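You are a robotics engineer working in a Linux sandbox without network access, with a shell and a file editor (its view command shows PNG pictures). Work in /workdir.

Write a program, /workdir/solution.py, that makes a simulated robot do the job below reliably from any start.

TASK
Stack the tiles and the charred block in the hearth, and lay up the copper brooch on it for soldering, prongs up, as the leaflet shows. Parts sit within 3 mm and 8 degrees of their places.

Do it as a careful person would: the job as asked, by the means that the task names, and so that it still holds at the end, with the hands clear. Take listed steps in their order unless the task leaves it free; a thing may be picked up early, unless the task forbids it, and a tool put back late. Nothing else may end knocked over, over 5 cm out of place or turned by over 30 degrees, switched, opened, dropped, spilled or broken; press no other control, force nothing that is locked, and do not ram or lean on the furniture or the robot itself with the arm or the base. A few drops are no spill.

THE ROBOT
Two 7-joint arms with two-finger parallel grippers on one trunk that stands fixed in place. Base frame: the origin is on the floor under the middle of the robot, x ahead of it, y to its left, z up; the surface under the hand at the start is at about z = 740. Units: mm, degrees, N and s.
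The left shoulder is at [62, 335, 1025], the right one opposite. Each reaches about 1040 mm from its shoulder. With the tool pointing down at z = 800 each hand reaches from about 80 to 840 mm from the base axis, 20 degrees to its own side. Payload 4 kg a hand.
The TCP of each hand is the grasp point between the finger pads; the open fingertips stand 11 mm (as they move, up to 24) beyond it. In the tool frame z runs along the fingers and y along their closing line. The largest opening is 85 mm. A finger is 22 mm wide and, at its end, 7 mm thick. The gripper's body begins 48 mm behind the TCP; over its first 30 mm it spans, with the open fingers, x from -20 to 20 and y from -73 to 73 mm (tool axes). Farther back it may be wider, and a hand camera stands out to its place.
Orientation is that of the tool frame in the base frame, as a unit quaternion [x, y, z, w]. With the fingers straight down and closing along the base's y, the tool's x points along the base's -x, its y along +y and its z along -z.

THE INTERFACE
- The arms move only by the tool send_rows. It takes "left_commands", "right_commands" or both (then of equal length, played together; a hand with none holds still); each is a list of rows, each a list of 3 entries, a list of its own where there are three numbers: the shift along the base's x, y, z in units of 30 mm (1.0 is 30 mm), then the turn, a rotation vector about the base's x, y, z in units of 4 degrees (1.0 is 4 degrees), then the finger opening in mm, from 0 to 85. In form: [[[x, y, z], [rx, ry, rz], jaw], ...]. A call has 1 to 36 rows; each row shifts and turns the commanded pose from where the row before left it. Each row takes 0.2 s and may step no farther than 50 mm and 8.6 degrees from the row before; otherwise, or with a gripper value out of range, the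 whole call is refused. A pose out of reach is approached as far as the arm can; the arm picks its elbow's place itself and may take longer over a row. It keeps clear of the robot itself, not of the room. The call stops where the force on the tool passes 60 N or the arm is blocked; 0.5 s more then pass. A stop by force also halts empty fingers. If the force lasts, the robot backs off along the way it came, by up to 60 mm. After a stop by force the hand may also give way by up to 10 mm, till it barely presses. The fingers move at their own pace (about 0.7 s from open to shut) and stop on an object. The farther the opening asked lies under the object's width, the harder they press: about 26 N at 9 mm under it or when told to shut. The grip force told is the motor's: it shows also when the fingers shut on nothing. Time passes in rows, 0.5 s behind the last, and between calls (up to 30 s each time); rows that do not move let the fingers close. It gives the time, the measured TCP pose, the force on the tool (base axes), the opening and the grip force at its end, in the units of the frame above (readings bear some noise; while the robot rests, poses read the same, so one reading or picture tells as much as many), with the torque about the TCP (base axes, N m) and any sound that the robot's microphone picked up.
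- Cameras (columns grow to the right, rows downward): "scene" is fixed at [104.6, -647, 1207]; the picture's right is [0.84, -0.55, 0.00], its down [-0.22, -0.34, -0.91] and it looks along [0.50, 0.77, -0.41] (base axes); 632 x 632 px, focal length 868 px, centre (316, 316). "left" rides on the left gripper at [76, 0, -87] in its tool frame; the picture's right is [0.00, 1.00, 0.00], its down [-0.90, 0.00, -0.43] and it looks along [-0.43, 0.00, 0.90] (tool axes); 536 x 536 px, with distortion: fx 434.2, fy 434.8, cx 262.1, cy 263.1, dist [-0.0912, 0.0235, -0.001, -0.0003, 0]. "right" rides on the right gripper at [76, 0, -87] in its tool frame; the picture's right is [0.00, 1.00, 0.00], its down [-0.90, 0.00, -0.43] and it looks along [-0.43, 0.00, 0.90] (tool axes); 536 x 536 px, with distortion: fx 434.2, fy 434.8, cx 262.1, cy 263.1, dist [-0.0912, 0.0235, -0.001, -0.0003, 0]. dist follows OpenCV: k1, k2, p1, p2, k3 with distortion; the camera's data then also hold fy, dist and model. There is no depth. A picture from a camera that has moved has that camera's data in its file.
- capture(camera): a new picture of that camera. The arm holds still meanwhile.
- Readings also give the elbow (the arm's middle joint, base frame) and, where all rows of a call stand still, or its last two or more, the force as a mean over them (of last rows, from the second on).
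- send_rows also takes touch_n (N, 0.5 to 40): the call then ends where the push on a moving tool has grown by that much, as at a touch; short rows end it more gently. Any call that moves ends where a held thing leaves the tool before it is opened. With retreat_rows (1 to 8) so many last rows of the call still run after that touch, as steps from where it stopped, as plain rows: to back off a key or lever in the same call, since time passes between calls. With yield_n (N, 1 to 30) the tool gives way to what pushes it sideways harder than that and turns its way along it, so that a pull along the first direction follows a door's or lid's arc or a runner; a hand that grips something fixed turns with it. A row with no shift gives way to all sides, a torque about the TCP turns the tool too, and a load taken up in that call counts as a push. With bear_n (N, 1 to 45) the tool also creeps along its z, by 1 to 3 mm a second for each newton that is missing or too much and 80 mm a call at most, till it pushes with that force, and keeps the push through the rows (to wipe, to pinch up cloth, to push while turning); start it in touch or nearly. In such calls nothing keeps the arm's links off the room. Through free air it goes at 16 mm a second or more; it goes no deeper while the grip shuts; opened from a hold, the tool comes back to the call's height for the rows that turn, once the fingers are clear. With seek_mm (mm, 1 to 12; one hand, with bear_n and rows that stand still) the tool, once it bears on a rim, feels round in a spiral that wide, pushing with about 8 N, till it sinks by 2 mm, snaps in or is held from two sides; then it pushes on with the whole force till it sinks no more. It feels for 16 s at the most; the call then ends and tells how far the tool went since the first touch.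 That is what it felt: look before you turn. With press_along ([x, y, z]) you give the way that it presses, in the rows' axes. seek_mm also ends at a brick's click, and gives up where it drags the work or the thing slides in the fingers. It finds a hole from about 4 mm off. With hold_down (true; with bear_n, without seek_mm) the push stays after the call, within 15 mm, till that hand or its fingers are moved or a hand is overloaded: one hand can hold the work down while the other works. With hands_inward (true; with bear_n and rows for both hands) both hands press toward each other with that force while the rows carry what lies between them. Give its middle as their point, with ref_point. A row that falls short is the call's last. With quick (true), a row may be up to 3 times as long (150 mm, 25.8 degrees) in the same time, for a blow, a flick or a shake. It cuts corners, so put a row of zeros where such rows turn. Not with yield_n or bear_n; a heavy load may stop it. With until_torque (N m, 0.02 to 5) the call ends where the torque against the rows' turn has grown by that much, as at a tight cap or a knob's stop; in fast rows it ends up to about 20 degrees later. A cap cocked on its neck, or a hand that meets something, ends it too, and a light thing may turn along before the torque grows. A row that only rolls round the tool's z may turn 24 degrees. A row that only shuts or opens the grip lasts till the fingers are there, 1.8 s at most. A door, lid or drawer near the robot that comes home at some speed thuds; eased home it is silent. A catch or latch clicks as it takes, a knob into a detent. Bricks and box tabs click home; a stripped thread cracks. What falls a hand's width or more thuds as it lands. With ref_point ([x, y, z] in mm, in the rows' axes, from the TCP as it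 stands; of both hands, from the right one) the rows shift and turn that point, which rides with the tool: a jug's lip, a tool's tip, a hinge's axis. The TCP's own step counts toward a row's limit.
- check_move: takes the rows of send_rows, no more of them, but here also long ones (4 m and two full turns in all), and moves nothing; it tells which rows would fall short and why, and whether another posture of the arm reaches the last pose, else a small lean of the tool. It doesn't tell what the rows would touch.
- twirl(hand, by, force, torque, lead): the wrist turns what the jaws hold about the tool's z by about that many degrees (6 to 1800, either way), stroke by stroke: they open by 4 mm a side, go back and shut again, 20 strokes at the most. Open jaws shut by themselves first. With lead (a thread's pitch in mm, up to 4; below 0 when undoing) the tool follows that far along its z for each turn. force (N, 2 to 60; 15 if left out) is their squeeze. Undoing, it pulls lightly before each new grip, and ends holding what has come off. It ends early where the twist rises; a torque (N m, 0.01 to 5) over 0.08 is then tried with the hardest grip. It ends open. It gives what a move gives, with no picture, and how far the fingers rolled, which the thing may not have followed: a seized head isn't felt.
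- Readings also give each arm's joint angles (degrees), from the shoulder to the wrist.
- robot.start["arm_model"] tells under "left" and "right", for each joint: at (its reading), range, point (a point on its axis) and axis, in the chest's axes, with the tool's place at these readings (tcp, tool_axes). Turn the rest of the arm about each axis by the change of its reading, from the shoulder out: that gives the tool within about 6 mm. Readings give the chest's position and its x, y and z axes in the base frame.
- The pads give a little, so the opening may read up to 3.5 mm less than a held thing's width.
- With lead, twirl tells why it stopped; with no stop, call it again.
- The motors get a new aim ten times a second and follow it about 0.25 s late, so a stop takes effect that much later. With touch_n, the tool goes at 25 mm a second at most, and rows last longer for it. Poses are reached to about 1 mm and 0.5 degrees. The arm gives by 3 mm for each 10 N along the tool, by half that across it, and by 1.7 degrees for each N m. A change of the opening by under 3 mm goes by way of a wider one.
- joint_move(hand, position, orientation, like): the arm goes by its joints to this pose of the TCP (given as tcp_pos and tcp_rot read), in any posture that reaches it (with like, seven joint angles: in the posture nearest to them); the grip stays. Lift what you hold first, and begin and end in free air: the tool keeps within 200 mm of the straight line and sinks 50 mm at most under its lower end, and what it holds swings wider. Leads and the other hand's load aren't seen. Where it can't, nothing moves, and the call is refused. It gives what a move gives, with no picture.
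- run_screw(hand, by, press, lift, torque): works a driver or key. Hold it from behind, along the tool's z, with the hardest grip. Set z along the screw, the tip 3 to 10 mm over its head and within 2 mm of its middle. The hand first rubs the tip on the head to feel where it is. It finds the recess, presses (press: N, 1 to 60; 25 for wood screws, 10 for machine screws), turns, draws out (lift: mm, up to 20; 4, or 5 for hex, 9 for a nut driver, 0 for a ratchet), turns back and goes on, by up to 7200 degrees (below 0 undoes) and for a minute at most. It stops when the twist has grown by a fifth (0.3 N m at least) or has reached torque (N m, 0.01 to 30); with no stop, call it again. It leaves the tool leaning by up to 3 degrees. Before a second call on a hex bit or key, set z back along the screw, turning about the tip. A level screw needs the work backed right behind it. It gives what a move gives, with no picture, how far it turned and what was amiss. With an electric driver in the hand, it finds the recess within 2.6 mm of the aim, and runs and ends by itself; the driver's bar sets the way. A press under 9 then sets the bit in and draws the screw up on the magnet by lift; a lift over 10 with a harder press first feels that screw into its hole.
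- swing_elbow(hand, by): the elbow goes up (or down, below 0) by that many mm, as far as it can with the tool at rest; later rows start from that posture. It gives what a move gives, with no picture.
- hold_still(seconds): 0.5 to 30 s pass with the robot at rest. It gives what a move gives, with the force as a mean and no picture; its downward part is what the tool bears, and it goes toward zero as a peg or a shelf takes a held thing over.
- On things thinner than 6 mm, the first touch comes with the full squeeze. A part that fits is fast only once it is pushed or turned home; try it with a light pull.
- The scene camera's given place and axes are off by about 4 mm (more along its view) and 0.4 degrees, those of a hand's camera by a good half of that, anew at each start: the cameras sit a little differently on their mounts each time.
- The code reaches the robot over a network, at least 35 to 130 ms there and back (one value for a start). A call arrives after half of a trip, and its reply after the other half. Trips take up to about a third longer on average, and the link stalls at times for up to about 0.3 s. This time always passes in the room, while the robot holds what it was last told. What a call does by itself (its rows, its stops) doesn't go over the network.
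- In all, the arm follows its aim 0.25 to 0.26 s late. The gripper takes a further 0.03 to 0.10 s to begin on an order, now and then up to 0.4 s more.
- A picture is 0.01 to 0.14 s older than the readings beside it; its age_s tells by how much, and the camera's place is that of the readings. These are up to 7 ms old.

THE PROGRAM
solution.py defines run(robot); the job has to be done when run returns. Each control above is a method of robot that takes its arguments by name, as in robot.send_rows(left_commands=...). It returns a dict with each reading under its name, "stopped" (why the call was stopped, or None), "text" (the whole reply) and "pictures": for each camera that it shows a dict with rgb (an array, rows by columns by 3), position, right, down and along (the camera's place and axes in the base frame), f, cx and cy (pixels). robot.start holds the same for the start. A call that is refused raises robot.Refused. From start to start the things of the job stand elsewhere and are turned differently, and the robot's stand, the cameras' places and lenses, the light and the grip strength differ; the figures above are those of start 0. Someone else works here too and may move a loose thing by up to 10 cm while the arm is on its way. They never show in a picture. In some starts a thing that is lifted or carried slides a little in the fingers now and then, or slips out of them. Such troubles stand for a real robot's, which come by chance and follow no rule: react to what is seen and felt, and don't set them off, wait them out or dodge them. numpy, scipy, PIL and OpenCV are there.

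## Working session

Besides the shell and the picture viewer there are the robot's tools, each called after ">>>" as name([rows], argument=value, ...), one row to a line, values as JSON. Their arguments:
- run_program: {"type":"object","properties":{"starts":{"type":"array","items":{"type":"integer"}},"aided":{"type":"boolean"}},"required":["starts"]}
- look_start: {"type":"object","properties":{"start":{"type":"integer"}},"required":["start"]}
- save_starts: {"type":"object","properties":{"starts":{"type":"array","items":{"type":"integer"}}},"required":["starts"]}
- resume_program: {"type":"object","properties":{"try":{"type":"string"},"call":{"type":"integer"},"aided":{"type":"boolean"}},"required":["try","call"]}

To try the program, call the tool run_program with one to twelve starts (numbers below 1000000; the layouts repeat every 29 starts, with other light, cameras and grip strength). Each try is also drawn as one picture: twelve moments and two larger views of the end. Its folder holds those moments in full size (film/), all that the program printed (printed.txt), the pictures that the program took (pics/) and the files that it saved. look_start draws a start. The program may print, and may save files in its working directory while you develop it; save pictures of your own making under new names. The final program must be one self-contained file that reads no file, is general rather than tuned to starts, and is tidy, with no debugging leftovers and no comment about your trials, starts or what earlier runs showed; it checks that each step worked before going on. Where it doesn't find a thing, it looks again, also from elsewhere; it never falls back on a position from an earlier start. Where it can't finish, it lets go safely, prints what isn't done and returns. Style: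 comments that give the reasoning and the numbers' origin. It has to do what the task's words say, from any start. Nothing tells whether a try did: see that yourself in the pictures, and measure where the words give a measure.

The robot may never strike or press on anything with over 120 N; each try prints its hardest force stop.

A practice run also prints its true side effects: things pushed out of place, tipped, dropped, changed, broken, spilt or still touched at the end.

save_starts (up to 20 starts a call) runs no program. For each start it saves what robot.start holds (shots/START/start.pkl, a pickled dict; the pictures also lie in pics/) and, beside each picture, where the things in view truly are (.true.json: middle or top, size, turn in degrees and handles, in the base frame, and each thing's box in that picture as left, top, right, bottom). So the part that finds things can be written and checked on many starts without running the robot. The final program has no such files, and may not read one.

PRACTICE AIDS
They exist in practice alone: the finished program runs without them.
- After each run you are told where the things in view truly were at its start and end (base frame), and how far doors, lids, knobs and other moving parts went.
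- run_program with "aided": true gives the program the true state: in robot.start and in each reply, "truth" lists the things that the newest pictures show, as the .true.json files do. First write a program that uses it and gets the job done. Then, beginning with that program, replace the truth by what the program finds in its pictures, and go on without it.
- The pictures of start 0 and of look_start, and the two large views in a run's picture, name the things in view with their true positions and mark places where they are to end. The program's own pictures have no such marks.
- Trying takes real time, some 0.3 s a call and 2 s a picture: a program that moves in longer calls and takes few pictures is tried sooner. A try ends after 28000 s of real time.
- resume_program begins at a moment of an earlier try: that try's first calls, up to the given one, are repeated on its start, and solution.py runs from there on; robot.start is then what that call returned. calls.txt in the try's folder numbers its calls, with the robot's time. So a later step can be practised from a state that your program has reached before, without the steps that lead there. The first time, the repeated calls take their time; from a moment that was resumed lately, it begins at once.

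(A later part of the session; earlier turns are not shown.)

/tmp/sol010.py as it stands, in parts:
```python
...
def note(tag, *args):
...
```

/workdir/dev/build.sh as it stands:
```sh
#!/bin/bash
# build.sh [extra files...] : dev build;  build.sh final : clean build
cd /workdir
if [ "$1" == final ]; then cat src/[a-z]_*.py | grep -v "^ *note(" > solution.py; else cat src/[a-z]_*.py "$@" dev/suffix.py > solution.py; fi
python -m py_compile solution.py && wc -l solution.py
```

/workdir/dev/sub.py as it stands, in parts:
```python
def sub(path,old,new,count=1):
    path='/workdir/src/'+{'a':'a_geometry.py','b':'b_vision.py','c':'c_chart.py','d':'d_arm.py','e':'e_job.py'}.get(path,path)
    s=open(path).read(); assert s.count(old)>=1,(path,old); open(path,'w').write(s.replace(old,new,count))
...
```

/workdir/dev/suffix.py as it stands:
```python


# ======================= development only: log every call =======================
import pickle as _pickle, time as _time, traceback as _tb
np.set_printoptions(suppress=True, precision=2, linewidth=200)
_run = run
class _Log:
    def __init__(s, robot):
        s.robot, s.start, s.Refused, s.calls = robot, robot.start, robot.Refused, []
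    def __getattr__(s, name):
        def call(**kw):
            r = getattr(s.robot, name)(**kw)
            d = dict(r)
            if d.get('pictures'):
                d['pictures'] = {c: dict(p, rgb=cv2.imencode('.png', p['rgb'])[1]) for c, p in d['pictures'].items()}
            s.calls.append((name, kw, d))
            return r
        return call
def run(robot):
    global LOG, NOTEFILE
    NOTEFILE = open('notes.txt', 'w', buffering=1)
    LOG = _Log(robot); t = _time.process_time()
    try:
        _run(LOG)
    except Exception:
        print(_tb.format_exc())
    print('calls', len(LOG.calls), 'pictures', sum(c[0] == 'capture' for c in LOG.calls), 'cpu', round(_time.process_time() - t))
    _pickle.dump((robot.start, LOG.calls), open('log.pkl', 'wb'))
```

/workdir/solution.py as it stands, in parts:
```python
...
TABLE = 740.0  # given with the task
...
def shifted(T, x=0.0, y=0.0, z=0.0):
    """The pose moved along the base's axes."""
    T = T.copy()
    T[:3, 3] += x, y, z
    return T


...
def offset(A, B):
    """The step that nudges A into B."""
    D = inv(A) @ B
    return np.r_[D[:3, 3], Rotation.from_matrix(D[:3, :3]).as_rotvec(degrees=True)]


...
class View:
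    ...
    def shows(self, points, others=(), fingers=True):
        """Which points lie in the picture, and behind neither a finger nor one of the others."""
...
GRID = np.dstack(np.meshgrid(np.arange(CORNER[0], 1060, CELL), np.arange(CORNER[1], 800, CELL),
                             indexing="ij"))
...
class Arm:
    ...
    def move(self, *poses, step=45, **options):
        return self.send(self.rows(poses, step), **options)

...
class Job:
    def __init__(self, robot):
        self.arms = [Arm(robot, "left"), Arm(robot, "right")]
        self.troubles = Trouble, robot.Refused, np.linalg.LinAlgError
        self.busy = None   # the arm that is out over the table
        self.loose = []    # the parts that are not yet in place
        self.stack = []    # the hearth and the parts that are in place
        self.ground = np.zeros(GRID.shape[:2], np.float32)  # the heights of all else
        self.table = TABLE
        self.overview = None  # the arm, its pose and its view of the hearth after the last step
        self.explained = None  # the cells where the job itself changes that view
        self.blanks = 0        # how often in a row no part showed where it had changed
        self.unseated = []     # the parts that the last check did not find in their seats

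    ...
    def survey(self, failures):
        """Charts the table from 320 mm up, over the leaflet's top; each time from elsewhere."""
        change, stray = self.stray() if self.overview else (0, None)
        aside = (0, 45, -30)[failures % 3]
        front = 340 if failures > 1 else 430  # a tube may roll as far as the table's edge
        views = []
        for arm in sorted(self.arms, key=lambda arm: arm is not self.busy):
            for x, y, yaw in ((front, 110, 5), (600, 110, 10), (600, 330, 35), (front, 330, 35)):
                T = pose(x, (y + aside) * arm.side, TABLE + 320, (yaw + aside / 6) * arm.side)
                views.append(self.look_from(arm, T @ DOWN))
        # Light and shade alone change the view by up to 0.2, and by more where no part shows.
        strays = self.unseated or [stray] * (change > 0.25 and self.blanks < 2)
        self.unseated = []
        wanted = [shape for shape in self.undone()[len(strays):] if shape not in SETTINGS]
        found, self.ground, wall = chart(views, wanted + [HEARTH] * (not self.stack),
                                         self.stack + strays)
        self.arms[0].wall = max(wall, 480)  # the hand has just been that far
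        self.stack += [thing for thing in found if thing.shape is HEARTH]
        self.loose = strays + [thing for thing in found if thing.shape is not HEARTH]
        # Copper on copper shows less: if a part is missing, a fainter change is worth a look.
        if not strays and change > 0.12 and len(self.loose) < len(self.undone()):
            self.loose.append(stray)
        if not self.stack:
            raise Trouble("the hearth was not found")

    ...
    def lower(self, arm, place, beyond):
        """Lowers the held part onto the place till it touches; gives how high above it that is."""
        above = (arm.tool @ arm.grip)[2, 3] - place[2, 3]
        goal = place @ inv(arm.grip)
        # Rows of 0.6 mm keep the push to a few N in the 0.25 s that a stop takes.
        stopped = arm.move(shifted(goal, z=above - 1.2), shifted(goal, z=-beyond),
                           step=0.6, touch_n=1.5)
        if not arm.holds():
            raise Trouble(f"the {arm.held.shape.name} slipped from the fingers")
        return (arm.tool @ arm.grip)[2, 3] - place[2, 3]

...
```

```bash
cd /workdir && sed -n 285,615p src/e_job.py
```

```text
        piece = max(blobs(changed), key=lambda piece: over[piece].max(), default=None)
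        if piece is None:
            return 0, None
        xy, sides, yaw = cv2.minAreaRect(GRID[piece].astype(np.float32))
        T = pose(*xy, np.median(levels[piece]), yaw + 90 * (sides[0] < sides[1]))
        note('stray', view, shape, T, over.max(), np.array(sides))
        return float(over.max()), Thing(shape, T, propped=True)

    def look_around(self, arm, point):
        """Pictures of the point from as different sides as the arm can reach."""
        poses, views = [], []
        for distance in (290, 200, 270, 190):
            choices = [T for whose, T in self.viewpoints(point, distance) if whose is arm]
            if choices:
                poses.append(max(choices, key=lambda T: min(
                    (norm(T[:3, :3] - U[:3, :3]) for U in poses), default=-self.effort(arm, T))))
                views.append(self.look_from(arm, poses[-1]))
        return views

    def calibrate(self):
        """Finds the hearth's exact pose together with how each camera really sits."""
        hearth = self.stack[0]
        self.arms[0].askew = self.arms[1].askew = np.zeros(6)
        taken = [(k, view, view.T) for k in (1, 0)
                 for view in self.look_around(self.arms[k], hearth.T[:3, 3])]
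        x = np.r_[np.zeros(12), hearth.T[:3, 3], heading(hearth.T)]

        def camera(x, k, given):
            return nudged(given, x[6 * k:6 * k + 6])

        def misfit(x):
            # The task gives the mounts' errors: about 2.5 mm and 0.25 degrees.
            return np.concatenate(
                [scale @ offset(seen, inv(camera(x, k, given))
                                @ (view.fingers.T if shape is PADS else pose(*x[12:])))
                 for k, view, given, shape, seen, scale in sightings]
                + [x[:12] / np.tile(np.repeat((2.5, 0.25), 3), 2), [x[14] - TABLE]])

        # The pads fix the near range, where the grasps take place. They come first, since the
        # hearth's many parallel edges are easily taken for one another.
        for shapes in ([PADS], [PADS, HEARTH], [PADS, HEARTH]):
            sightings = []
            for (k, view, given), shape in itertools.product(taken, shapes):
                view.T = camera(x, k, given)
                if shape is PADS:
                    guesses = [view.fingers.T @ pose(z=z) for z in range(-8, 9)]
                    best = scan([view], PADS, guesses, 6, axes=view.fingers.T[:3, :2].T)
                    spread, floor = (3, 3, 3, 0.2, 0.2, 0.2), (0.5, 0.2, 0.8, 2, 2, 1)
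                else:
                    guesses = [pose(*x[12:]) @ pose(yaw=turn) for turn in np.arange(-4, 4.1, 0.8)]
                    best = scan([view], HEARTH, guesses, 10)
                    spread, floor = (4, 4, 4, 1, 1, 2), (0.2, 0.2, 0.4, 0.2, 0.2, 0.05)
                score, T, weight = fit([view], shape, best[0][1], spread) if best else (0, 0, 0)
                note('calib', view, shape, T, score)
                if score > CLEAR:
                    sightings.append((k, view, given, shape, inv(view.T) @ T, root(weight, floor)))
            x = least_squares(misfit, x, loss="soft_l1", f_scale=2.0).x
            note('calibrated', x, 'rms', np.sqrt(np.mean(misfit(x) ** 2)).round(2))
        if sum(sighting[3] is HEARTH for sighting in sightings) < 3:
            self.stack = []
            raise Trouble("the hearth could not be measured")
        self.arms[0].askew, self.arms[1].askew = x[:6], x[6:12]
        hearth.T, hearth.measured, self.table = pose(*x[12:]), True, x[14]

    def tumbled(self, views, thing, shape):
        """Fits of a part that may lean on other things, as (score, pose)."""
        others, rough = self.others(thing), [view.blurred() for view in views]
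        heights, wide = self.heights(0, thing), self.heights(3, thing)
        outline, guesses = shape.rims[:, :3], []
        for attitude in attitudes(shape):
            T = thing.T @ attitude @ pose(z=-shape.height / 2)
            guesses.append(shifted(T, z=-clearance(apply(T, outline), heights)))
        # Among so many edges some agree by chance; but a real part is neither buried nor afloat.
        best = [T for _, T in scan(rough, shape, guesses, 10, others, np.eye(3))
                if clearance(middle(Thing(shape, T))[None], heights) > -3
                and clearance(apply(T, outline), wide) < 3]
        return [fit(views, shape, fit(rough, shape, T, FREE, others)[1], FREE, others)[:2]
                for T in best[:24]]

    def identify(self, views, thing):
        """Tells a charted thing's kind and exact pose from close pictures, if it can."""
        others = self.others(thing)
        level = thing.T[2, 3] if thing.propped else self.table
        origin = pose(*thing.T[:2, 3], level, heading(thing.T))

        # The chart is good to a tenth of a thing's length and 9 degrees; a second look goes wider.
        doubt = 2 if len(views) == 2 else 1

        def matches(shape, poses):
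            best = scan(views, shape, [origin @ T for T in poses],
                        max(8, doubt * shape.half[0] / 4.5), others)
            return [(*fit(views, shape, T, FREE if thing.propped else sliding(T), others)[:2],
                     shape, thing.propped) for _, T in best[:2]]

        if thing.propped and len(views) < 3:  # from one side, a tilt is easily taken for a shift
            return False
        if thing.shape in (TILE, BLOCK, PLATE):
            turns = range(0, 90, 2) if thing.shape is PLATE else spaced(-9, 9, 0.75 / doubt) * doubt
            found = matches(thing.shape, [pose(yaw=turn) for turn in turns])
        else:
            kinds = [thing.shape] if thing.shape else SETTINGS
            found = [match for shape in kinds for match in matches(shape, standing_poses(shape))]
            if all(match[0] < 0.95 for match in found):
                found += [match for shape in kinds for match in matches(shape, fallen_poses(shape))]
        if len(views) == 3 and all(match[0] < (0.85 if thing.shape else CLEAR) for match in found):
            # What dropped is of the kind at hand. With three more freedoms any fit scores higher.
            shape = thing.shape or self.undone()[0]
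            found += [(score - 0.05, T, shape, True)
                      for score, T in self.tumbled(views, thing, shape)]
        score, T, shape, propped = max(found, key=lambda match: match[0], default=(0,) * 4)
        note('identify', views[-1], shape, T, score, len(views), [(f[2].name[:3], round(float(f[0]), 2)) for f in found][::2], 'TILT %.0f' % tilt(T) if shape and tilt(T) > 1 else '', 'PROPPED' * propped)
        # A wrong kind or attitude can look good from one side, but not from three.
        if score < (0.85, 0.75, CLEAR)[len(views) - 1]:
            if thing.propped and score > 0.4:  # still a better guess than the changed patch
                thing.T = T
            return False
        if shape is PLATE and not propped:  # only its two holes tell one quarter turn from the next
            holes = scan(views, PIN_HOLES, turned([T], (0, 90)), 0.4, [Thing(PLATE, T)])
            note('holes', [round(float(h[0]), 2) for h in holes])
            if not holes or holes[0][0] < CLEAR:
                return False
            T = T @ pose(yaw=offset(T, holes[0][1])[5])
        thing.shape, thing.T, thing.measured, thing.propped = shape, T, True, propped
        return True

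    def inspect(self, thing):
        """Takes close looks at a charted thing, and at the settings that show beside it."""
        views = []
        while not thing.measured and len(views) < 3:
            view = self.look_at(middle(thing), 230 if thing.shape in (TILE, BLOCK) else 160, views)
            views.append(view)
            self.identify(views, thing)
        for other in [other for other in self.loose if other.shape is None and thing.measured]:
            around = other.T[:3, 3] + 25 * np.r_[np.eye(3), -np.eye(3)[:2]]
            if footprint(thing.shape, pose(*middle(thing), heading(thing.T)), other.T[:2, 3],
                         5 if thing.shape in SETTINGS else 15):
                self.loose.remove(other)  # the chart took a piece of this part for a setting
            elif (norm(other.T[:3, 3] - view.T[:3, 3]) < 210
                  and view.shows(around, self.others()).all()):
                self.identify([view], other)

    def find(self, shape):
        """The loose parts of this kind, the nearest to the hearth first; inspects as it goes."""
        offered = []
        while True:
            left = [thing for thing in self.loose if thing not in offered
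                    and (thing.shape is shape or (thing.shape is None and shape in SETTINGS))]
            if not left:
                return
            thing = min(left, key=lambda t: (not t.measured, apart(t.T, self.stack[0].T)))
            if thing.measured:
                offered.append(thing)
                yield thing
                continue
            with contextlib.suppress(OutOfReach):
                self.inspect(thing)
            if not thing.measured:  # whatever it is, it stays in the way
                self.loose.remove(thing)
                self.ground = relief(self.ground, [thing])

    def remeasure(self, view, thing, reach, spread, turns=(0,), least=DIM):
        """Fits a known thing anew; tells whether it is still about there."""
        others, score, T = self.others(thing), 0, thing.T
        guesses = [nudged(thing.T, np.r_[0, 0, 0, turn * thing.T[2, :3]]) for turn in turns]
        for _, T in scan([view], thing.shape, guesses, reach, others, pull=0.03)[:1]:
            score, T, _ = fit([view], thing.shape, T, spread, others, prior=thing.T)
        note('remeasure', view, thing.shape, T, score, offset(thing.T, T))
        if score > least:
            thing.T = T
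        return score > least

    # ------------------------------------------------------------------ planning

    def ways(self, part, holds, turns=None, skews=(0,), trim=0):
        """The ways to pick the part with one of these holds, the easiest first."""
        shape, found = part.shape, []
        near, wide = self.heights(3, part, trim), self.heights(10, part)
        for turn, hold, skew in itertools.product(
                turns or range(0, 360, shape.period), holds, skews):
            T = part.T @ pose(yaw=turn + skew) @ hold
            arms = [arm for arm in self.arms if arm.reaches(T, lift=35)]
            if not arms:
                continue
            points = apply(T, hand_points(round(opening(shape, skew))))
            if skew:  # the fingers turn the part into line as they close
                points = np.vstack([points, apply(part.T @ pose(z=1, yaw=skew), shape.rims[:, :3])])
            if clearance(points, near) > 0:
                cost = (12 * tilt(T @ DOWN) + 20 * abs(skew) + 5 * abs(hold[0, 3])
                        + 20 * hold[2, 3]
                        + 300 * (clearance(points, wide) < 0))
                found += [Way(cost + 0.3 * self.effort(arm, T), arm, turn, hold, skew)
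                          for arm in arms]
        return sorted(found, key=lambda way: way.cost)

    def seats(self, arm, shape, grip):
        """The free seats that the arm reaches with this grip, as poses on their parent."""
        fitting, ground = FITTINGS[shape], grown(self.ground, 8)
        parent, found = self.placed(fitting.parent)[0], []
        for seat in fitting.seats:
            T = parent.T @ seat @ inv(grip)
            if (all(apart(parent.T @ seat, thing.T) > 10 for thing in self.placed(shape))
                    and arm.reaches(T, lift=35)
                    and clearance(apply(T, hand_points(round(fitting.width))), ground) > 5):
                found.append(seat)
        return sorted(found, key=lambda seat: self.effort(arm, parent.T @ seat @ inv(grip)))

    def route(self, part):
        """A way to pick the part, and a seat that the arm reaches with that hold; else None."""
        lean = FITTINGS[part.shape].lean
        holds = [grasp(part.shape, pitch) for pitch in range(-lean, lean + 1, 5)]
        for way in self.ways(part, holds):
            for seat in self.seats(way.arm, part.shape, inv(way.hold)):
                return way, seat
        return None

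    def ferries(self, part):
        """The ways to pick an awkward part: a leaning hand reaches farther, if need be askew."""
        shape, long = part.shape, part.shape in (TILE, BLOCK)
        holds = [grasp(shape, pitch) for pitch in range(-50, 56, 5)]
        if long:  # its middle may lie right beside something, its edge on the hearth's floor
            holds += [pose(x * shape.half[0], 0, z) @ grasp(shape, pitch) for pitch in (-25, 0, 25)
                      for x in np.linspace(-1, 1, 9) for z in (0, 2, 3.8)]
        turns = range(0, 360, 90) if shape is PLATE else None  # each side of its collar
        skews = (-10, 10, -20, 20, -28, 28) * long
        return (self.ways(part, holds, turns) or self.ways(part, holds, turns, skews)
                or self.ways(part, holds, turns, (0, *skews), LEAFLET_MARGIN))

    def rightings(self, part):
        """Ways to pick a fallen setting, with its attitude after a swing about the closing line.

        The hand leans by over 30 degrees before and after; the part tips the last 15 by itself.
        """
        shape, found = part.shape, []
        reserve = middle(part)[2] - apply(part.T, shape.rims[:, :3])[:, 2].min() - 1.8
        for turn, lean in itertools.product(range(0, 360, 90), (-35, -28, 40, 45, 50)):
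            T = part.T @ pose(yaw=turn)
            frame = pose(*middle(part), np.degrees(np.arctan2(-T[0, 1], T[1, 1])))
            attitude = pose(pitch=-75 * np.sign(lean)) @ inv(frame) @ T
            rise = abs(attitude[2, 2]) if shape is TUBE else attitude[2, 2] - T[2, 2]
            if abs(T[2, 1]) > 0.2 or rise < 0.5:
                continue
            # The part's middle lies 1.5 mm within the pads' end, as far from their lower corner
            # as the table allows: then their other corner hangs least low after the swing.
            angle = np.radians(lean)
            inward = min(PAD, (reserve - 1.5 * np.cos(angle)) / abs(np.sin(angle)))
            hold = inv(T) @ frame @ pose(pitch=lean) @ DOWN @ pose(
                np.sign(lean) * (PAD - inward), 0, 1.5 - fingertip(FITTINGS[shape].width))
            found += [(way.cost - 15 * lean, way, attitude)
                      for way in self.ways(part, [hold], [turn])]
        return [choice[1:] for choice in sorted(found, key=lambda choice: choice[0])]

    def pinches(self, part, trim):
        """The ways to pinch a setting anyhow, as (cost, arm, tool pose, opening)."""
        heights, found = self.heights(2, part, trim), []
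        body = apply(part.T, np.vstack([solid.shell(1) for solid in part.shape.solids]))
        for yaw, lean in itertools.product(range(0, 360, 15), (0, -20, 20, -35, 35, 50)):
            frame = pose(*middle(part), yaw, lean) @ DOWN
            x, y, z = apply(inv(frame), body).T
            jaw = round(np.ptp(y)) + (6 if part.measured else 10)
            # The fingers must close over all that is known, so that they can only take this part.
            hand = np.vstack([hand_points(width) for width in (jaw, jaw // 2 + 3, 6)])
            for aside, depth in itertools.product((0, -4, 4, -8, 8, -11, 11), (3, 1, -1, -3)):
                T = frame @ pose(aside, 0, depth - fingertip(jaw))
                beyond = np.maximum(abs(x - aside) - PAD, z - depth)  # the pads' edges
                if beyond.min() > -2 or clearance(apply(T, hand), heights) < 1.5:
                    continue
                # Where the part widens toward the pads' edges, they ride up on it. Across two
                # faces it is held more steadily than across two corners.
                wedge = np.ptp(y[beyond < 1.5]) - np.ptp(y[beyond < -1.5])
                cost = 8 * abs(lean) + 12 * abs(aside) - 70 * depth + 40 * jaw + 150 * wedge
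                found += [(cost + 0.2 * self.effort(arm, T), arm, T, jaw) for arm in self.arms
                          if wedge < 3 and arm.reaches(T, lift=35)]
        return found

    def spots(self, arm, attitude):
        """Free places on the table for the held part, near to both the hand and the hearth."""
        part, hearth = arm.held, self.stack[0].T
        near = self.heights(10, part)
        room = CELL * cv2.distanceTransform((near == 0).astype(np.uint8), cv2.DIST_L2, 5)
        free = (room > norm(part.shape.half) + 15) & (GRID[..., 0] > 390)  # the table's front
        hand = apply(inv(arm.grip), hand_points(round(arm.opened)))
        low = apply(attitude, np.vstack([hand, part.shape.rims[:, :3]]))[:, 2].min()
        facing = heading(arm.tool @ arm.grip @ inv(attitude))
        for xy in sorted(GRID[::14, ::14][free[::14, ::14]], key=lambda xy: (
                norm(xy - arm.tool[:2, 3]) + 1.2 * norm(xy - hearth[:2, 3])))[:120]:
            for turn in sorted(range(-180, 180, 30), key=abs):
                place = pose(*xy, self.table - low, facing + turn) @ attitude
                T = place @ inv(arm.grip)
                if (arm.reaches(T, lift=40) and arm.bend(T) > 10
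                        and clearance(apply(place, hand), near) > -2):
                    yield place

    def spot(self, arm, attitude):
        """A free place from which, if that can be had, a hand takes the part straight on."""
        part, places = arm.held, []
        for place in self.spots(arm, attitude):
            if sum(apart(place, other) < 1 for other in places) < 3 or fallen(part):
                places.append(place)
                part.T = settled(part.shape, place, self.table)
                if self.rightings(part) if fallen(part) else self.route(part):
                    return place
        if not places:
            raise Trouble(f"there is no room to set the {part.shape.name} down")
        return places[0]

    # ------------------------------------------------------------------ handling

    def pick(self, part, way):
        arm, shape, fitting = way.arm, part.shape, FITTINGS[part.shape]
        part.T = part.T @ pose(yaw=way.turn)  # it looks the same so, and lies as the hold wants
        hold = pose(yaw=way.skew) @ way.hold
        note('PICK', shape.name, arm.name, part.T[:2, 3], way.turn, 'lean %.0f' % tilt(part.T @ hold @ DOWN), way.skew)
        arm.jaw = arm.opened = opening(shape, way.skew)
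        # Three views have fixed a leaning part better than one more can along its line of sight.
        spread = FREE / 3 if part.propped else sliding(part.T)
        least = DIM if fallen(part) or part.propped else CLEAR
        for _ in range(3):
            self.travel(arm, shifted(part.T @ hold, *(shape.height + 6) * upward(part.T)))
            if not self.remeasure(arm.look(), part, 5, spread, (-2, -1, 0, 1, 2), least):
                raise Trouble(f"the {shape.name} is no longer where it was")
            goal = part.T @ hold
            above = shifted(goal, *shape.height * upward(part.T))
            stopped = arm.move(above, goal, step=2, touch_n=2)
            note('at depth', offset(goal, arm.tool), bool(stopped))
            if not stopped:
                break
            if arm.tool[2, 3] < goal[2, 3] + 1.5:  # the fingertips met what the part rests on
                arm.move(shifted(arm.tool, z=1.2))
                break
        else:
            raise Trouble(f"the fingers touch something on their way down to the {shape.name}")
```

```bash
cd /workdir && cat src/b_vision.py src/c_chart.py src/d_arm.py
```

```text
# ---------------------------------------------------------------------------- pictures

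def camera_pose(picture):
    T = np.eye(4)
    axes = np.c_[picture["right"], picture["down"], picture["along"]]
    T[:3, :3], T[:3, 3] = Rotation.from_matrix(axes).as_matrix(), picture["position"]
    return T


def sample(image, uv):
    uv = uv.astype(np.float32)
    return cv2.remap(image, uv[..., 0], uv[..., 1], cv2.INTER_LINEAR,
                     borderMode=cv2.BORDER_REPLICATE)


def root(weight, floor):
    """Scales a pose's misfit to units of its error; the models' own faults set a floor to that."""
    return np.linalg.cholesky(inv(inv(weight + 1e-6 * np.eye(6)) + np.diag(np.square(floor)))).T


class View:
    """One picture, with the camera's pose and the fingers that stand in it."""

    def __init__(self, picture, T, fingers, blur=0.7):
        self.picture, self.T, self.fingers, self.blur = picture, T, fingers, blur
        self.rgb = picture["rgb"].astype(np.float32)
        self.focal = np.array([picture["f"], picture.get("fy", picture["f"])])
        self.centre = np.array([picture["cx"], picture["cy"]])
        self.dist = picture.get("dist", (0,) * 5)
        # The square root evens out the grain between dark and bright places.
        self.smooth = cv2.GaussianBlur(np.sqrt(self.rgb + 4), (0, 0), blur)
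        gx, gy = (cv2.Sobel(self.smooth, -1, *d, scale=1 / 8) for d in ((1, 0), (0, 1)))
        xx, xy, yy = (gx * gx).sum(2), (gx * gy).sum(2), (gy * gy).sum(2)
        # Edge direction as a doubled angle, so that dark-to-bright equals bright-to-dark.
        # Its length nears 1 where an edge stands well out of the picture's usual texture.
        self.slant = np.dstack([xx - yy, 2 * xy]) / (xx + yy + 4 * np.median(xx + yy))[..., None]

    def blurred(self):
        """The same view with broad edges, which a rougher guess still meets."""
        return View(self.picture, self.T, self.fingers, blur=2.0)

    def changes(self, before, point):
        """How much each pixel differs from an earlier view of the point from the same place."""
        level = point + 80 * np.array([(1, 1, 0), (1, -1, 0), (-1, -1, 0), (-1, 1, 0)])
        warp = cv2.getPerspectiveTransform(*(np.float32(v.project(level)) for v in (before, self)))
        now, earlier = np.log(self.smooth), np.log(cv2.warpPerspective(
            before.smooth, warp, self.rgb.shape[1::-1], borderMode=cv2.BORDER_REPLICATE))
        earlier += np.median(now - earlier, axis=(0, 1))
        # What lies higher or lower than the point is still off by a few pixels.
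        differences = (norm(now - np.roll(earlier, shift, (0, 1)), axis=2)
                       for shift in itertools.product(range(-3, 4), repeat=2))
        return np.min([cv2.GaussianBlur(image, (0, 0), 2) for image in differences], axis=0)

    def project(self, points):
        q = apply(inv(self.T), points)
        xy = np.clip(q[..., :2] / np.maximum(q[..., 2:], 1), -1.2, 1.2)  # the lens model's range
        x, y = xy[..., 0], xy[..., 1]
        r = x * x + y * y
        k1, k2, p1, p2, k3 = self.dist
        gain = 1 + r * (k1 + r * (k2 + r * k3))
        return np.stack([x * gain + 2 * p1 * x * y + p2 * (r + 2 * x * x),
                         y * gain + 2 * p2 * x * y + p1 * (r + 2 * y * y)],
                        axis=-1) * self.focal + self.centre

    def shows(self, points, others=(), fingers=True):
        """Which points lie in the picture, and behind neither a finger nor one of the others."""
        uv = self.project(points)
        seen = ((uv > 3) & (uv < np.array(self.rgb.shape[1::-1]) - 4)).all(1)
        for thing in [self.fingers] * fingers + list(others):
            local = inv(thing.T)
            seen[seen] = ~thing.shape.hides(apply(local, points[seen]), apply(local, self.T[:3, 3]))
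        return seen

    def edges(self, shape, T, others):
        """The shape's edge points in view (in its own axes), their pixels and normals."""
        edges = shape.edges(apply(inv(T), self.T[:3, 3]))
        edges = edges[self.shows(apply(T, edges[:, :3]), others, shape is not PADS)]
        uv = self.project(apply(T, edges[:, :3]))
        along = self.project(apply(T, edges[:, :3] + 0.05 * edges[:, 3:])) - uv
        return edges[:, :3], uv, along[:, ::-1] * (-1, 1) / (norm(along, axis=1)[:, None] + 1e-9)

    def agreement(self, uv, normals):
        """1 if the picture has edges at these pixels that run as the normals say; 0 by chance."""
        doubled = np.c_[normals[:, 0] ** 2 - normals[:, 1] ** 2, 2 * normals.prod(1)]
        return (sample(self.slant, uv) * doubled).sum(-1).mean(-1)

    def nearest_edges(self, uv, normals, window):
        """How far along each normal the picture's edge lies (to a part of a pixel), how strong."""
        k = np.arange(-window - 1, window + 1.01, 0.5)
        line = uv[:, None] + normals[:, None] * k[:, None]
        aside = (normals[:, ::-1] * (-1, 1))[:, None]
        profile = sum(sample(self.smooth, line + j * aside) for j in (-1, 0, 1)) / 3
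        slope = norm(profile[:, 2:] - profile[:, :-2], axis=2)
        before, here, after, k = slope[:, :-2], slope[:, 1:-1], slope[:, 2:], k[2:-2]
        peaks = here * ((here > before) & (here >= after)) * np.exp(-1.4 * (k / window) ** 2)
        best = np.arange(len(uv)), peaks.argmax(1)
        bend = np.minimum(before[best] - 2 * here[best] + after[best], -1e-6)
        found = peaks[best] > 0
        return found * (k[best[1]] + (before[best] - after[best]) / bend / 4), found * here[best]

    def misses(self, shape, T, others, window):
        """For each edge point: how far the picture's edge lies, the trust in that, and how the
        point moves as the pose is nudged."""
        points, uv, normals = self.edges(shape, T, others)
        if len(points) < FEW:
            return np.zeros((0, 8))
        miss, strength = self.nearest_edges(uv, normals, window)
        slopes = [((self.project(apply(nudged(T, step), points)) - uv) * normals).sum(1) / 0.01
                  for step in 0.01 * np.eye(6)]
        trust = np.minimum(strength / (np.median(strength) + 1e-6), 1.5)
        return np.column_stack([miss, trust, *slopes])


FEW = 20  # fewer edge points than this may agree with a picture by chance


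def scan(views, shape, poses, reach, others=(), axes=np.eye(3)[:2], pull=0.0):
    """Slides each pose by up to `reach` along the axes; gives (score, pose), the best first.

    Each mm costs `pull`, so that a shadow's edge does not win over the expected one.
    """
    found = []
    for T in poses:
        outlines = []
        for view in views:
            edges = view.edges(shape, T, others)
            points, uv, normals = (e[::1 + len(views) * len(e) // 400] for e in edges)
            if len(points) >= FEW:
                slope = np.stack([view.project(apply(T, points) + axis) - uv for axis in axes])
                outlines.append((view, uv, normals, slope))
        if not outlines:
            continue
        speed = np.mean([norm(slope, axis=2).mean(1) for *_, slope in outlines], axis=0)
        width, best = 1.5 * views[0].blur / speed, np.zeros(len(axes))  # an edge's ridge, in mm
        for counts, stride in ((np.ceil(reach / width), width), ([2] * len(axes), width / 3)):
            steps = np.meshgrid(*(np.arange(-count, count + 1) for count in counts))
            grid = best + stride * np.stack(steps, axis=-1).reshape(-1, len(axes))
            scores = np.mean([view.agreement(uv + np.tensordot(grid, slope, 1), normals)
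                              for view, uv, normals, slope in outlines], axis=0)
            scores = scores / shape.usual - pull * norm(grid, axis=1)
            best = grid[scores.argmax()]
        found.append((scores.max(), shifted(T, *best @ axes)))
    return sorted(found, key=lambda match: -match[0])


def fit(views, shape, T, spread, others=(), prior=None):
    """Pulls the model's edges onto those of the pictures.

    `spread` is how far the pose may lie from `prior` (else from T), as a step in its own axes.
    Gives the score, the pose, and the weight (6 x 6) that the pictures lend to it.
    """
    prior, stiffness = T if prior is None else prior, np.diag(1 / np.square(spread))
    for window in np.round(views[0].blur * np.array([7, 6, 4, 4])) / 2:
        rows = np.vstack([view.misses(shape, T, others, window) for view in views])
        if not len(rows):
            return 0.0, T, np.zeros((6, 6))
        miss, trust, J, step = rows[:, 0], rows[:, 1], rows[:, 2:], np.zeros(6)
        for _ in range(5):
            # Neighbouring points err alike, so each counts as good to 1 px only.
            weights = trust / (1 + (4 * (J @ step - miss) / window) ** 2)
            weight = J.T @ (J * weights[:, None])
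            step = np.linalg.solve(weight + stiffness,
                                   J.T @ (weights * miss) + stiffness @ offset(T, prior))
        T = nudged(T, step)
    outlines = [(view, *view.edges(shape, T, others)[1:]) for view in views]
    total = sum(len(uv) * view.agreement(uv[None], normals)[0]
                for view, uv, normals in outlines if len(uv))
    return total / max(FEW, sum(len(uv) for _, uv, _ in outlines)) / shape.usual, T, weight

# ---------------------------------------------------------------------------- the chart

CELL = 2.0
CORNER = np.array([200.0, -560.0])  # the chart covers all of the table that the arms reach
GRID = np.dstack(np.meshgrid(np.arange(CORNER[0], 1060, CELL), np.arange(CORNER[1], 800, CELL),
                             indexing="ij"))


def grown(mask, by):
    """The mask or heights widened by so many mm; narrowed if that is below 0."""
    disc = cv2.getStructuringElement(cv2.MORPH_ELLIPSE, (2 * round(abs(by) / CELL) + 1,) * 2)
    return (cv2.dilate if by > 0 else cv2.erode)(mask.astype(np.float32), disc).astype(mask.dtype)


def blobs(mask):
    """The connected pieces of a mask, the largest first."""
    count, labels, stats, _ = cv2.connectedComponentsWithStats(mask.astype(np.uint8))
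    order = sorted(range(1, count), key=lambda k: -stats[k, cv2.CC_STAT_AREA])
    return (labels == k for k in order)


def behind(pale):
    """All that lies in or behind a large pale area, bridging the 130 mm wide prints on it."""
    card = np.zeros(pale.shape, np.uint8)
    for piece in blobs(grown(grown(pale, -2), 6)):
        if piece.sum() * CELL ** 2 < 2500:
            break
        card[grown(piece, -4)] = 1
    card = cv2.morphologyEx(card, cv2.MORPH_CLOSE, np.ones((1, int(130 / CELL)), np.uint8))
    return np.cumsum(card, axis=0) > 0


def footprint(shape, T, grid, margin=0.0):
    """Which of these level places the shape covers."""
    xy = abs((grid - T[:2, 3]) @ T[:2, :2])
    if shape in (PLATE, TUBE):
        return norm(xy, axis=-1) < shape.half[0] + margin
    return (xy < shape.half + margin).all(-1)


def colours(view, others):
    """What one view shows in the chart's cells: a mask for each colour, and the cells it sees."""
    # At half a tile's height, the things' sides smear out as much one way as the other.
    points = np.dstack([GRID, np.full(GRID.shape[:2], TABLE + 7)])
    seen = grown(view.shows(points.reshape(-1, 3), others).reshape(GRID.shape[:2]), -4)
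    r, g, b = np.moveaxis(sample(np.log(cv2.GaussianBlur(view.rgb, (0, 0), 0.8) + 6),
                                 view.project(points)), 2, 0)
    # The table fills most of the near half. Colours relative to it are free of the camera's
    # cast: redness is 0.03 on card and walls, 0.04 on char, 0.06 on steel, over 0.2 on copper.
    table = seen & (GRID[..., 0] < 740)
    red, yellow, light = (c - np.median(c[table]) for c in (r - g, g - b, g))
    gold = yellow > np.maximum(red, 0) + 0.22
    copper = (red > 0.16) & ~gold
    tint = cv2.GaussianBlur(np.minimum(red, 0.06), (0, 0), 1.5)
    grey = (tint > 0.017) & ~copper & ~gold
    # Card is both lighter and warmer: that sum is over 0.65 on it and under 0.4 on the table.
    # The floor before the table is pale too, but the leaflets stand at the back.
    pale = (light > 0.2) & (light + 15 * tint > 0.55) & (GRID[..., 0] > 500)
    card = behind(seen & pale & ~copper & ~gold)
    return seen, {"card": card, "copper": copper, "gold": gold, "steel": grey,
                  "char": grey & (light < -0.45), "other": copper | (red < -0.08)}


def best_match(image, shape):
    """Where the shape's footprint best fits the image: (score, pose); 1 is a perfect fit."""
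    size = int(norm(shape.half) / CELL) + 6
    patch = np.dstack(np.mgrid[-size:size + 1, -size:size + 1]) * CELL
    best = (0.0, None)
    for yaw in [0] if shape is PLATE else range(0, 180, 5):
        inside, wide = (footprint(shape, pose(yaw=yaw), patch, margin) for margin in (0, 8))
        rim = wide & ~inside
        score = cv2.filter2D(image, -1, inside / inside.sum() - 0.7 * rim / rim.sum(),
                             borderType=cv2.BORDER_CONSTANT)
        cell = np.unravel_index(score.argmax(), score.shape)
        if score[cell] > best[0]:
            best = score[cell], pose(*GRID[cell], TABLE, yaw)
    return best


def chart(views, wanted, known):
    """Looks for the wanted large things and for settings, leaving out the known things.

    Gives what it found, the heights of all else that stands on the table, and the y of the wall
    at the table's left end (else of the chart's end).
    """
    seen, masks = zip(*(colours(view, known) for view in views))

    def vote(name, voters):
        ayes = sum(voter & mask[name] for voter, mask in zip(voters, masks))
        return (ayes / np.maximum(sum(voters), 1)).astype(np.float32)

    # A leaflet hides different ground in each view; only its foot is the same in all.
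    leaflet = behind(vote("card", seen) > 0.65)
    bare = [s & ~grown(mask["card"] | leaflet, 4) for s, mask in zip(seen, masks)]
    share = {name: vote(name, bare) for name in masks[0]}
    for thing in known:
        for name, image in share.items():
            if (name, thing.shape) != ("copper", HEARTH):  # a setting may drop on its floor
                image[footprint(thing.shape, thing.T, GRID, 4)] = 0
    share["sooty"] = share["copper"] + share["char"] / 2  # a tile is red with black patches
    colour = {HEARTH: "steel", BLOCK: "char", TILE: "sooty", PLATE: "copper"}
    found, wanted = [], list(wanted)
    while wanted:  # the best match first, since a tile half fits the plate and the plate a tile
        score, T, shape = max((best_match(share[colour[shape]], shape) + (shape,)
                               for shape in set(wanted)), key=lambda match: match[0])
        if score < 0.45:
            break
        wanted.remove(shape)
        found.append(Thing(shape, T))
        for image in share.values():
            image[footprint(shape, T, GRID, 8)] = 0
    for piece in blobs(share["copper"] > 0.5):
        cells = GRID[piece]
        if len(cells) * CELL ** 2 < 30:  # a tube covers 120 mm2, but glints break it up
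            break
        sides = cv2.minAreaRect(cells.astype(np.float32))[1]
        if min(sides) < 32 and max(sides) < 50:  # the large setting, smeared; a jar is wider
            found.append(Thing(None, pose(*cells.mean(0), TABLE)))
            share["other"][grown(piece, 6)] = 0
    # Leaflets rise by 1.6 mm for each mm behind their foot; gold parts are flat; jars are 55 mm.
    heights = 1.6 * CELL * np.cumsum(grown(leaflet, 4), axis=0)
    heights = np.maximum(heights, 12.0 * (share["gold"] > 0.5))
    heights = np.maximum(heights, 55.0 * grown(grown(share["other"] > 0.5, -4), 12))
    # The wall has the card's tint from its foot outward: in over half of each column's cells,
    # against under a tenth on the table.
    counted = (sum(seen) > 0) & ~leaflet
    for thing in known + found:
        counted &= ~footprint(thing.shape or LARGE, thing.T, GRID, 8)
    tinted = (vote("steel", seen) * counted).sum(0) / np.maximum(counted.sum(0), 1)
    wall = GRID[0, ::-1, 1][np.cumsum(tinted[::-1] - 0.3).argmax()]
    return found, heights.astype(np.float32), wall


def relief(ground, things):
    """Heights over the table: the ground with these things on it."""
    heights = ground.copy()
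    boxes = [apply(thing.T, solid.shell(np.inf))
             for thing in things for solid in (thing.shape or LARGE).solids]
    for box in sorted(boxes, key=lambda box: box[:, 2].max()):
        cells = np.round((box[:, 1::-1] - CORNER[::-1]) / CELL).astype(np.int32)
        cv2.fillConvexPoly(heights, cv2.convexHull(cells), float(box[:, 2].max() - TABLE))
    return np.maximum(heights, ground)


def covered(things):
    return relief(np.zeros(GRID.shape[:2], np.float32), things) > 0


def clearance(points, heights):
    """How high the lowest of the points stands over what lies under it."""
    i, j = np.clip(np.round((points[:, :2] - CORNER) / CELL).astype(int),
                   0, np.array(heights.shape) - 1).T
    return (points[:, 2] - TABLE - heights[i, j]).min()


# ---------------------------------------------------------------------------- one arm

WRIST = 309.5   # from the wrist's middle to the TCP, by the arm model
UPPER_ARM, FOREARM = 420.8, 314.4  # likewise
REACH = 722.0   # shoulder to wrist: 735 fully stretched, less a reserve for corrections
OPEN = 85.0


def swing_and_spin(T):
    """Splits a tool pose's turn into its lean from straight down and its spin about itself."""
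    axis = np.cross((0, 0, -1), T[:3, 2])
    swing = axis / (norm(axis) + 1e-9) * np.degrees(np.arccos(np.clip(-T[2, 2], -1, 1)))
    return swing, heading(nudged(np.eye(4), np.r_[0, 0, 0, -swing]) @ T @ DOWN)


@functools.lru_cache(None)
def hand_points(width):
    """Points on the hand's outline in the tool frame: palm, body, camera, plug, wrist."""
    solids = finger_solids(width) + [
        Solid((20, max(65, width / 2 + 31)), (-84, -48)), Solid(40, (-200, -78), circular=True),
        Solid((36, 18), (-120, -72), (68, 0)), Solid((10, 20), (-120, -65), (-40, 0)),
        Solid((40, 48), (-168, -138), (40, 0)), Solid(48, (-WRIST, -200), circular=True)]
    far = np.array([1e3, 0, 0])
    return np.vstack([edges for s in solids for edges in (s.rims(6), s.uprights(6, far))])[:, :3]


class Arm:
    """Moves one arm by absolute poses, and takes its camera's pictures."""

    def __init__(self, robot, name):
        self.robot, self.name, self.side = robot, name, 1 if name == "left" else -1
        self.reading, self.jaw = robot.start, OPEN
        self.shoulder = np.array([62.0, 335.0 * self.side, 1025.0])
        self.mounts = [inv(self.read_pose()) @ camera_pose(robot.start["pictures"][name])]
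        self.mount = self.mounts[0]  # the camera in the tool frame, as the pictures give it
        self.askew = np.zeros(6)     # how the camera really sits, as a step from that
        self.bias = np.eye(4)        # from the tool's reading to its pose
        self.wall = np.inf           # the y that the hand must stay short of
        self.held = None             # the part in the fingers
        self.grip = None             # its pose in the tool frame
        self.opened = OPEN           # the opening with which it was picked

    def read_pose(self):
        T = np.eye(4)
        T[:3, :3] = Rotation.from_quat(self.reading[self.name + "_tcp_rot"]).as_matrix()
        T[:3, 3] = self.reading[self.name + "_tcp_pos"]
        return T

    @property
    def tool(self):
        return self.read_pose() @ self.bias

    @property
    def width(self):
        return float(np.clip(self.reading[self.name + "_width"], 0, OPEN))

    def holds(self):
        """Whether the part is still there: else the fingers have shut by 9 mm more."""
        return bool(self.held) and self.width > self.jaw + 4

    def look(self):
        picture = self.robot.capture(camera=self.name)["pictures"][self.name]
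        camera = camera_pose(picture)
        # The tool's reading wanders by up to 1 mm with the posture, the camera's given pose does
        # not. So the first pictures fix the mount, and then each picture corrects the reading.
        if len(self.mounts) < 5:
            self.mounts.append(inv(self.read_pose()) @ camera)
            first = self.mounts[0]
            self.mount = nudged(first, np.mean([offset(first, m) for m in self.mounts], axis=0))
        self.bias = inv(self.read_pose()) @ camera @ inv(self.mount)
        fingers = Thing(Shape("fingers", finger_solids(self.width), 30), self.tool)
        return View(picture, nudged(camera, self.askew), fingers)

    def stretch(self, T):
        """The line from the shoulder to the wrist."""
        return T[:3, 3] - WRIST * T[:3, 2] - self.shoulder

    def twist(self, T):
        """About how far the last joint stands from its inner stop (0), in -30..330."""
        across = np.cross(self.stretch(T), T[:3, 2])
        return (self.side * np.degrees(np.arctan2(-across @ T[:3, 0], across @ T[:3, 1]))
                + 30) % 360 - 30

    def bend(self, T):
        """How far the wrist bends forward with the elbow up. On a way through 0 it may flip."""
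        line = self.stretch(T)
        level, length = norm(line[:2]), norm(line)
        drop = (FOREARM ** 2 + length ** 2 - UPPER_ARM ** 2) / (2 * FOREARM * length)
        return np.degrees(np.arctan2(-T[2, 2], T[:2, 2] @ line[:2] / level)
                          + np.arctan2(line[2], level) - np.arccos(np.clip(drop, -1, 1)))

    def reaches(self, T, lift=0):
        """Whether the arm gets there, and also to `lift` mm above, where less reserve is needed.

        The limits keep 5 degrees or more short of the elbow's, the wrist's and the last joint's
        stops (145, 117 and 175 in the arm model).
        """
        line = self.stretch(T)
        return (260 < norm(line[:2]) and norm(line) < REACH
                and norm(line + (0, 0, lift)) < REACH + 8
                and line @ T[:3, 2] > np.cos(np.radians(112)) * norm(line)
                and 25 < self.twist(T) < 300 and self.beyond(T) == 0)

    def beyond(self, T):
        """By how much the hand comes nearer to the wall than 25 mm."""
        return max(0, (hand_points(OPEN) @ T[1, :3]).max() + T[1, 3] + 25 - self.wall)

    def winding(self, T):
        """About how far the hand must spin to get to this pose; its last joint stops at 175."""
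        return self.side * (self.twist(T) - 175 + self.reading[self.name + "_joint angles"][6])

    @staticmethod
    def between(A, B, step, about=0):
        """Poses from A (left out) to B, spinning the way round that is nearest to `about`."""
        (swing_a, spin_a), (swing_b, spin_b) = swing_and_spin(A), swing_and_spin(B)
        spin = about + wrapped(spin_b - spin_a - about)
        turn = abs(spin) + norm(swing_b - swing_a)
        count = int(max(1, np.ceil(norm(B[:3, 3] - A[:3, 3]) / step), np.ceil(turn / 8)))
        return [nudged(pose(*A[:3, 3] + k * (B[:3, 3] - A[:3, 3])),
                       np.r_[0, 0, 0, swing_a + k * (swing_b - swing_a)])
                @ pose(yaw=spin_a + k * spin) @ DOWN for k in np.arange(1, count + 1) / count]

    def rows(self, poses, step):
        path = [self.tool]
        for T in poses:
            path += self.between(path[-1], T, step)
        return [[list((B[:3, 3] - A[:3, 3]) / 30),
                 list(Rotation.from_matrix(B[:3, :3] @ A[:3, :3].T).as_rotvec(degrees=True) / 4),
                 self.jaw] for A, B in zip(path, path[1:])]

    def send(self, rows, **options):
        """Plays the rows; tells why they were cut short, if they were."""
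        # The elbow swings out as the hand spins, so it is looked after each 64 degrees.
        count = 8 if 4 * sum(norm(row[1]) for row in rows) > 64 else 36
        for first in range(0, len(rows), count):
            self.reading = self.robot.send_rows(
                **{self.name + "_commands": rows[first:first + count]}, **options)
            if self.reading["stopped"]:
                return self.reading["stopped"]
            if not options:
                self.raise_elbow()
        return None

    def raise_elbow(self):
        """Keeps the elbow over the arm's own line.

        Outward a wall may stand beside the table; far inward the wrist runs into its stops.
        """
        elbow, line = self.reading[self.name + "_elbow"] - self.shoulder, self.stretch(self.tool)
        out = self.side * elbow[1] - max(0, self.side * line[1])
        inward = self.side * np.cross(elbow, line)[2] / norm(line[:2])
        if out > 70 or inward > 150:
            note('elbow', self.name, self.reading[self.name + "_elbow"])
            with contextlib.suppress(self.robot.Refused):
                self.reading = self.robot.swing_elbow(hand=self.name, by=150)
            note('elbow now', self.reading[self.name + "_elbow"], self.reading[self.name + "_joint angles"])

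    def flipped(self):
        """Whether the wrist has gone round its straight pose, so that it now bends backward."""
        roll, bend = self.reading[self.name + "_joint angles"][4:6]
        return abs(roll) > 90 and bend < -10

    def straighten(self, T):
        """Goes to the pose joint by joint, with the elbow up and the wrist bent forward."""
        with contextlib.suppress(self.robot.Refused):
            self.reading = self.robot.joint_move(
                hand=self.name, position=list(T[:3, 3]), like=[15, 10, 0, 100, 0, 75, 120],
                orientation=list(Rotation.from_matrix(T[:3, :3]).as_quat()))

    def move(self, *poses, step=45, **options):
        return self.send(self.rows(poses, step), **options)

    def set_jaw(self, opening):
        self.jaw = float(np.clip(opening, 0, OPEN))
        self.send([[[0, 0, 0], [0, 0, 0], self.jaw]] * 2)
```

```bash
cd /workdir && cat dev/sub.py && python - <<'E'
import sys; sys.path.insert(0,'dev')
from sub import *
sub('e','''        stopped = arm.move(shifted(goal, z=above - 1.2), shifted(goal, z=-beyond),
                           step=0.6, touch_n=1.5)
        note('lowered', offset(place, arm.tool @ arm.grip), arm.reading[arm.name + '_contact_force'], stopped and stopped[:16])
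''','''        arm.move(shifted(goal, z=above - 1.2), shifted(goal, z=-beyond), step=0.6, touch_n=1.5)
        note('lowered', offset(place, arm.tool @ arm.grip), arm.reading[arm.name + '_contact_force'])
''')
sub('e','''        self.troubles = Trouble, robot.Refused, np.linalg.LinAlgError
        self.busy = None   # the arm that is out over the table
        self.loose = []    # the parts that are not yet in place
        self.stack = []    # the hearth and the parts that are in place
        self.ground = np.zeros(GRID.shape[:2], np.float32)  # the heights of all else
        self.table = TABLE
        self.overview = None  # the arm, its pose and its view of the hearth after the last step
        self.explained = None  # the cells where the job itself changes that view
''','''        self.troubles = Trouble, robot.Refused, np.linalg.LinAlgError
        self.table = TABLE
        self.ground = np.zeros(GRID.shape[:2], np.float32)  # the heights of all but the parts
        self.busy = None       # the arm that is out over the table
        self.loose = []        # the parts that are not yet in place
        self.stack = []        # the hearth and the parts that are in place
        self.overview = None   # the arm, its pose and its view of the hearth after the last step
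        self.explained = None  # the cells where the job itself changes that view
''')
sub('e','''        # Light and shade alone change the view by up to 0.2, and by more where no part shows.
''','''        # Light and shade change the view by up to 0.2. A greater change is taken for a dropped
        # part, unless two close looks have shown none there.
''')
E
dev/build.sh final; python -m pyflakes solution.py 2>/dev/null; awk 'length>100' solution.py | wc -l; grep -n "note" solution.py | head
```

```text
def sub(path,old,new,count=1):
    path='/workdir/src/'+{'a':'a_geometry.py','b':'b_vision.py','c':'c_chart.py','d':'d_arm.py','e':'e_job.py'}.get(path,path)
    s=open(path).read(); assert s.count(old)>=1,(path,old); open(path,'w').write(s.replace(old,new,count))
def between(path,start,end,new):
    path='/workdir/src/'+{'a':'a_geometry.py','b':'b_vision.py','c':'c_chart.py','d':'d_arm.py','e':'e_job.py'}.get(path,path)
    s=open(path).read(); a=s.index(start); b=s.index(end,a); open(path,'w').write(s[:a]+new+s[b:])
1649 solution.py
0
```

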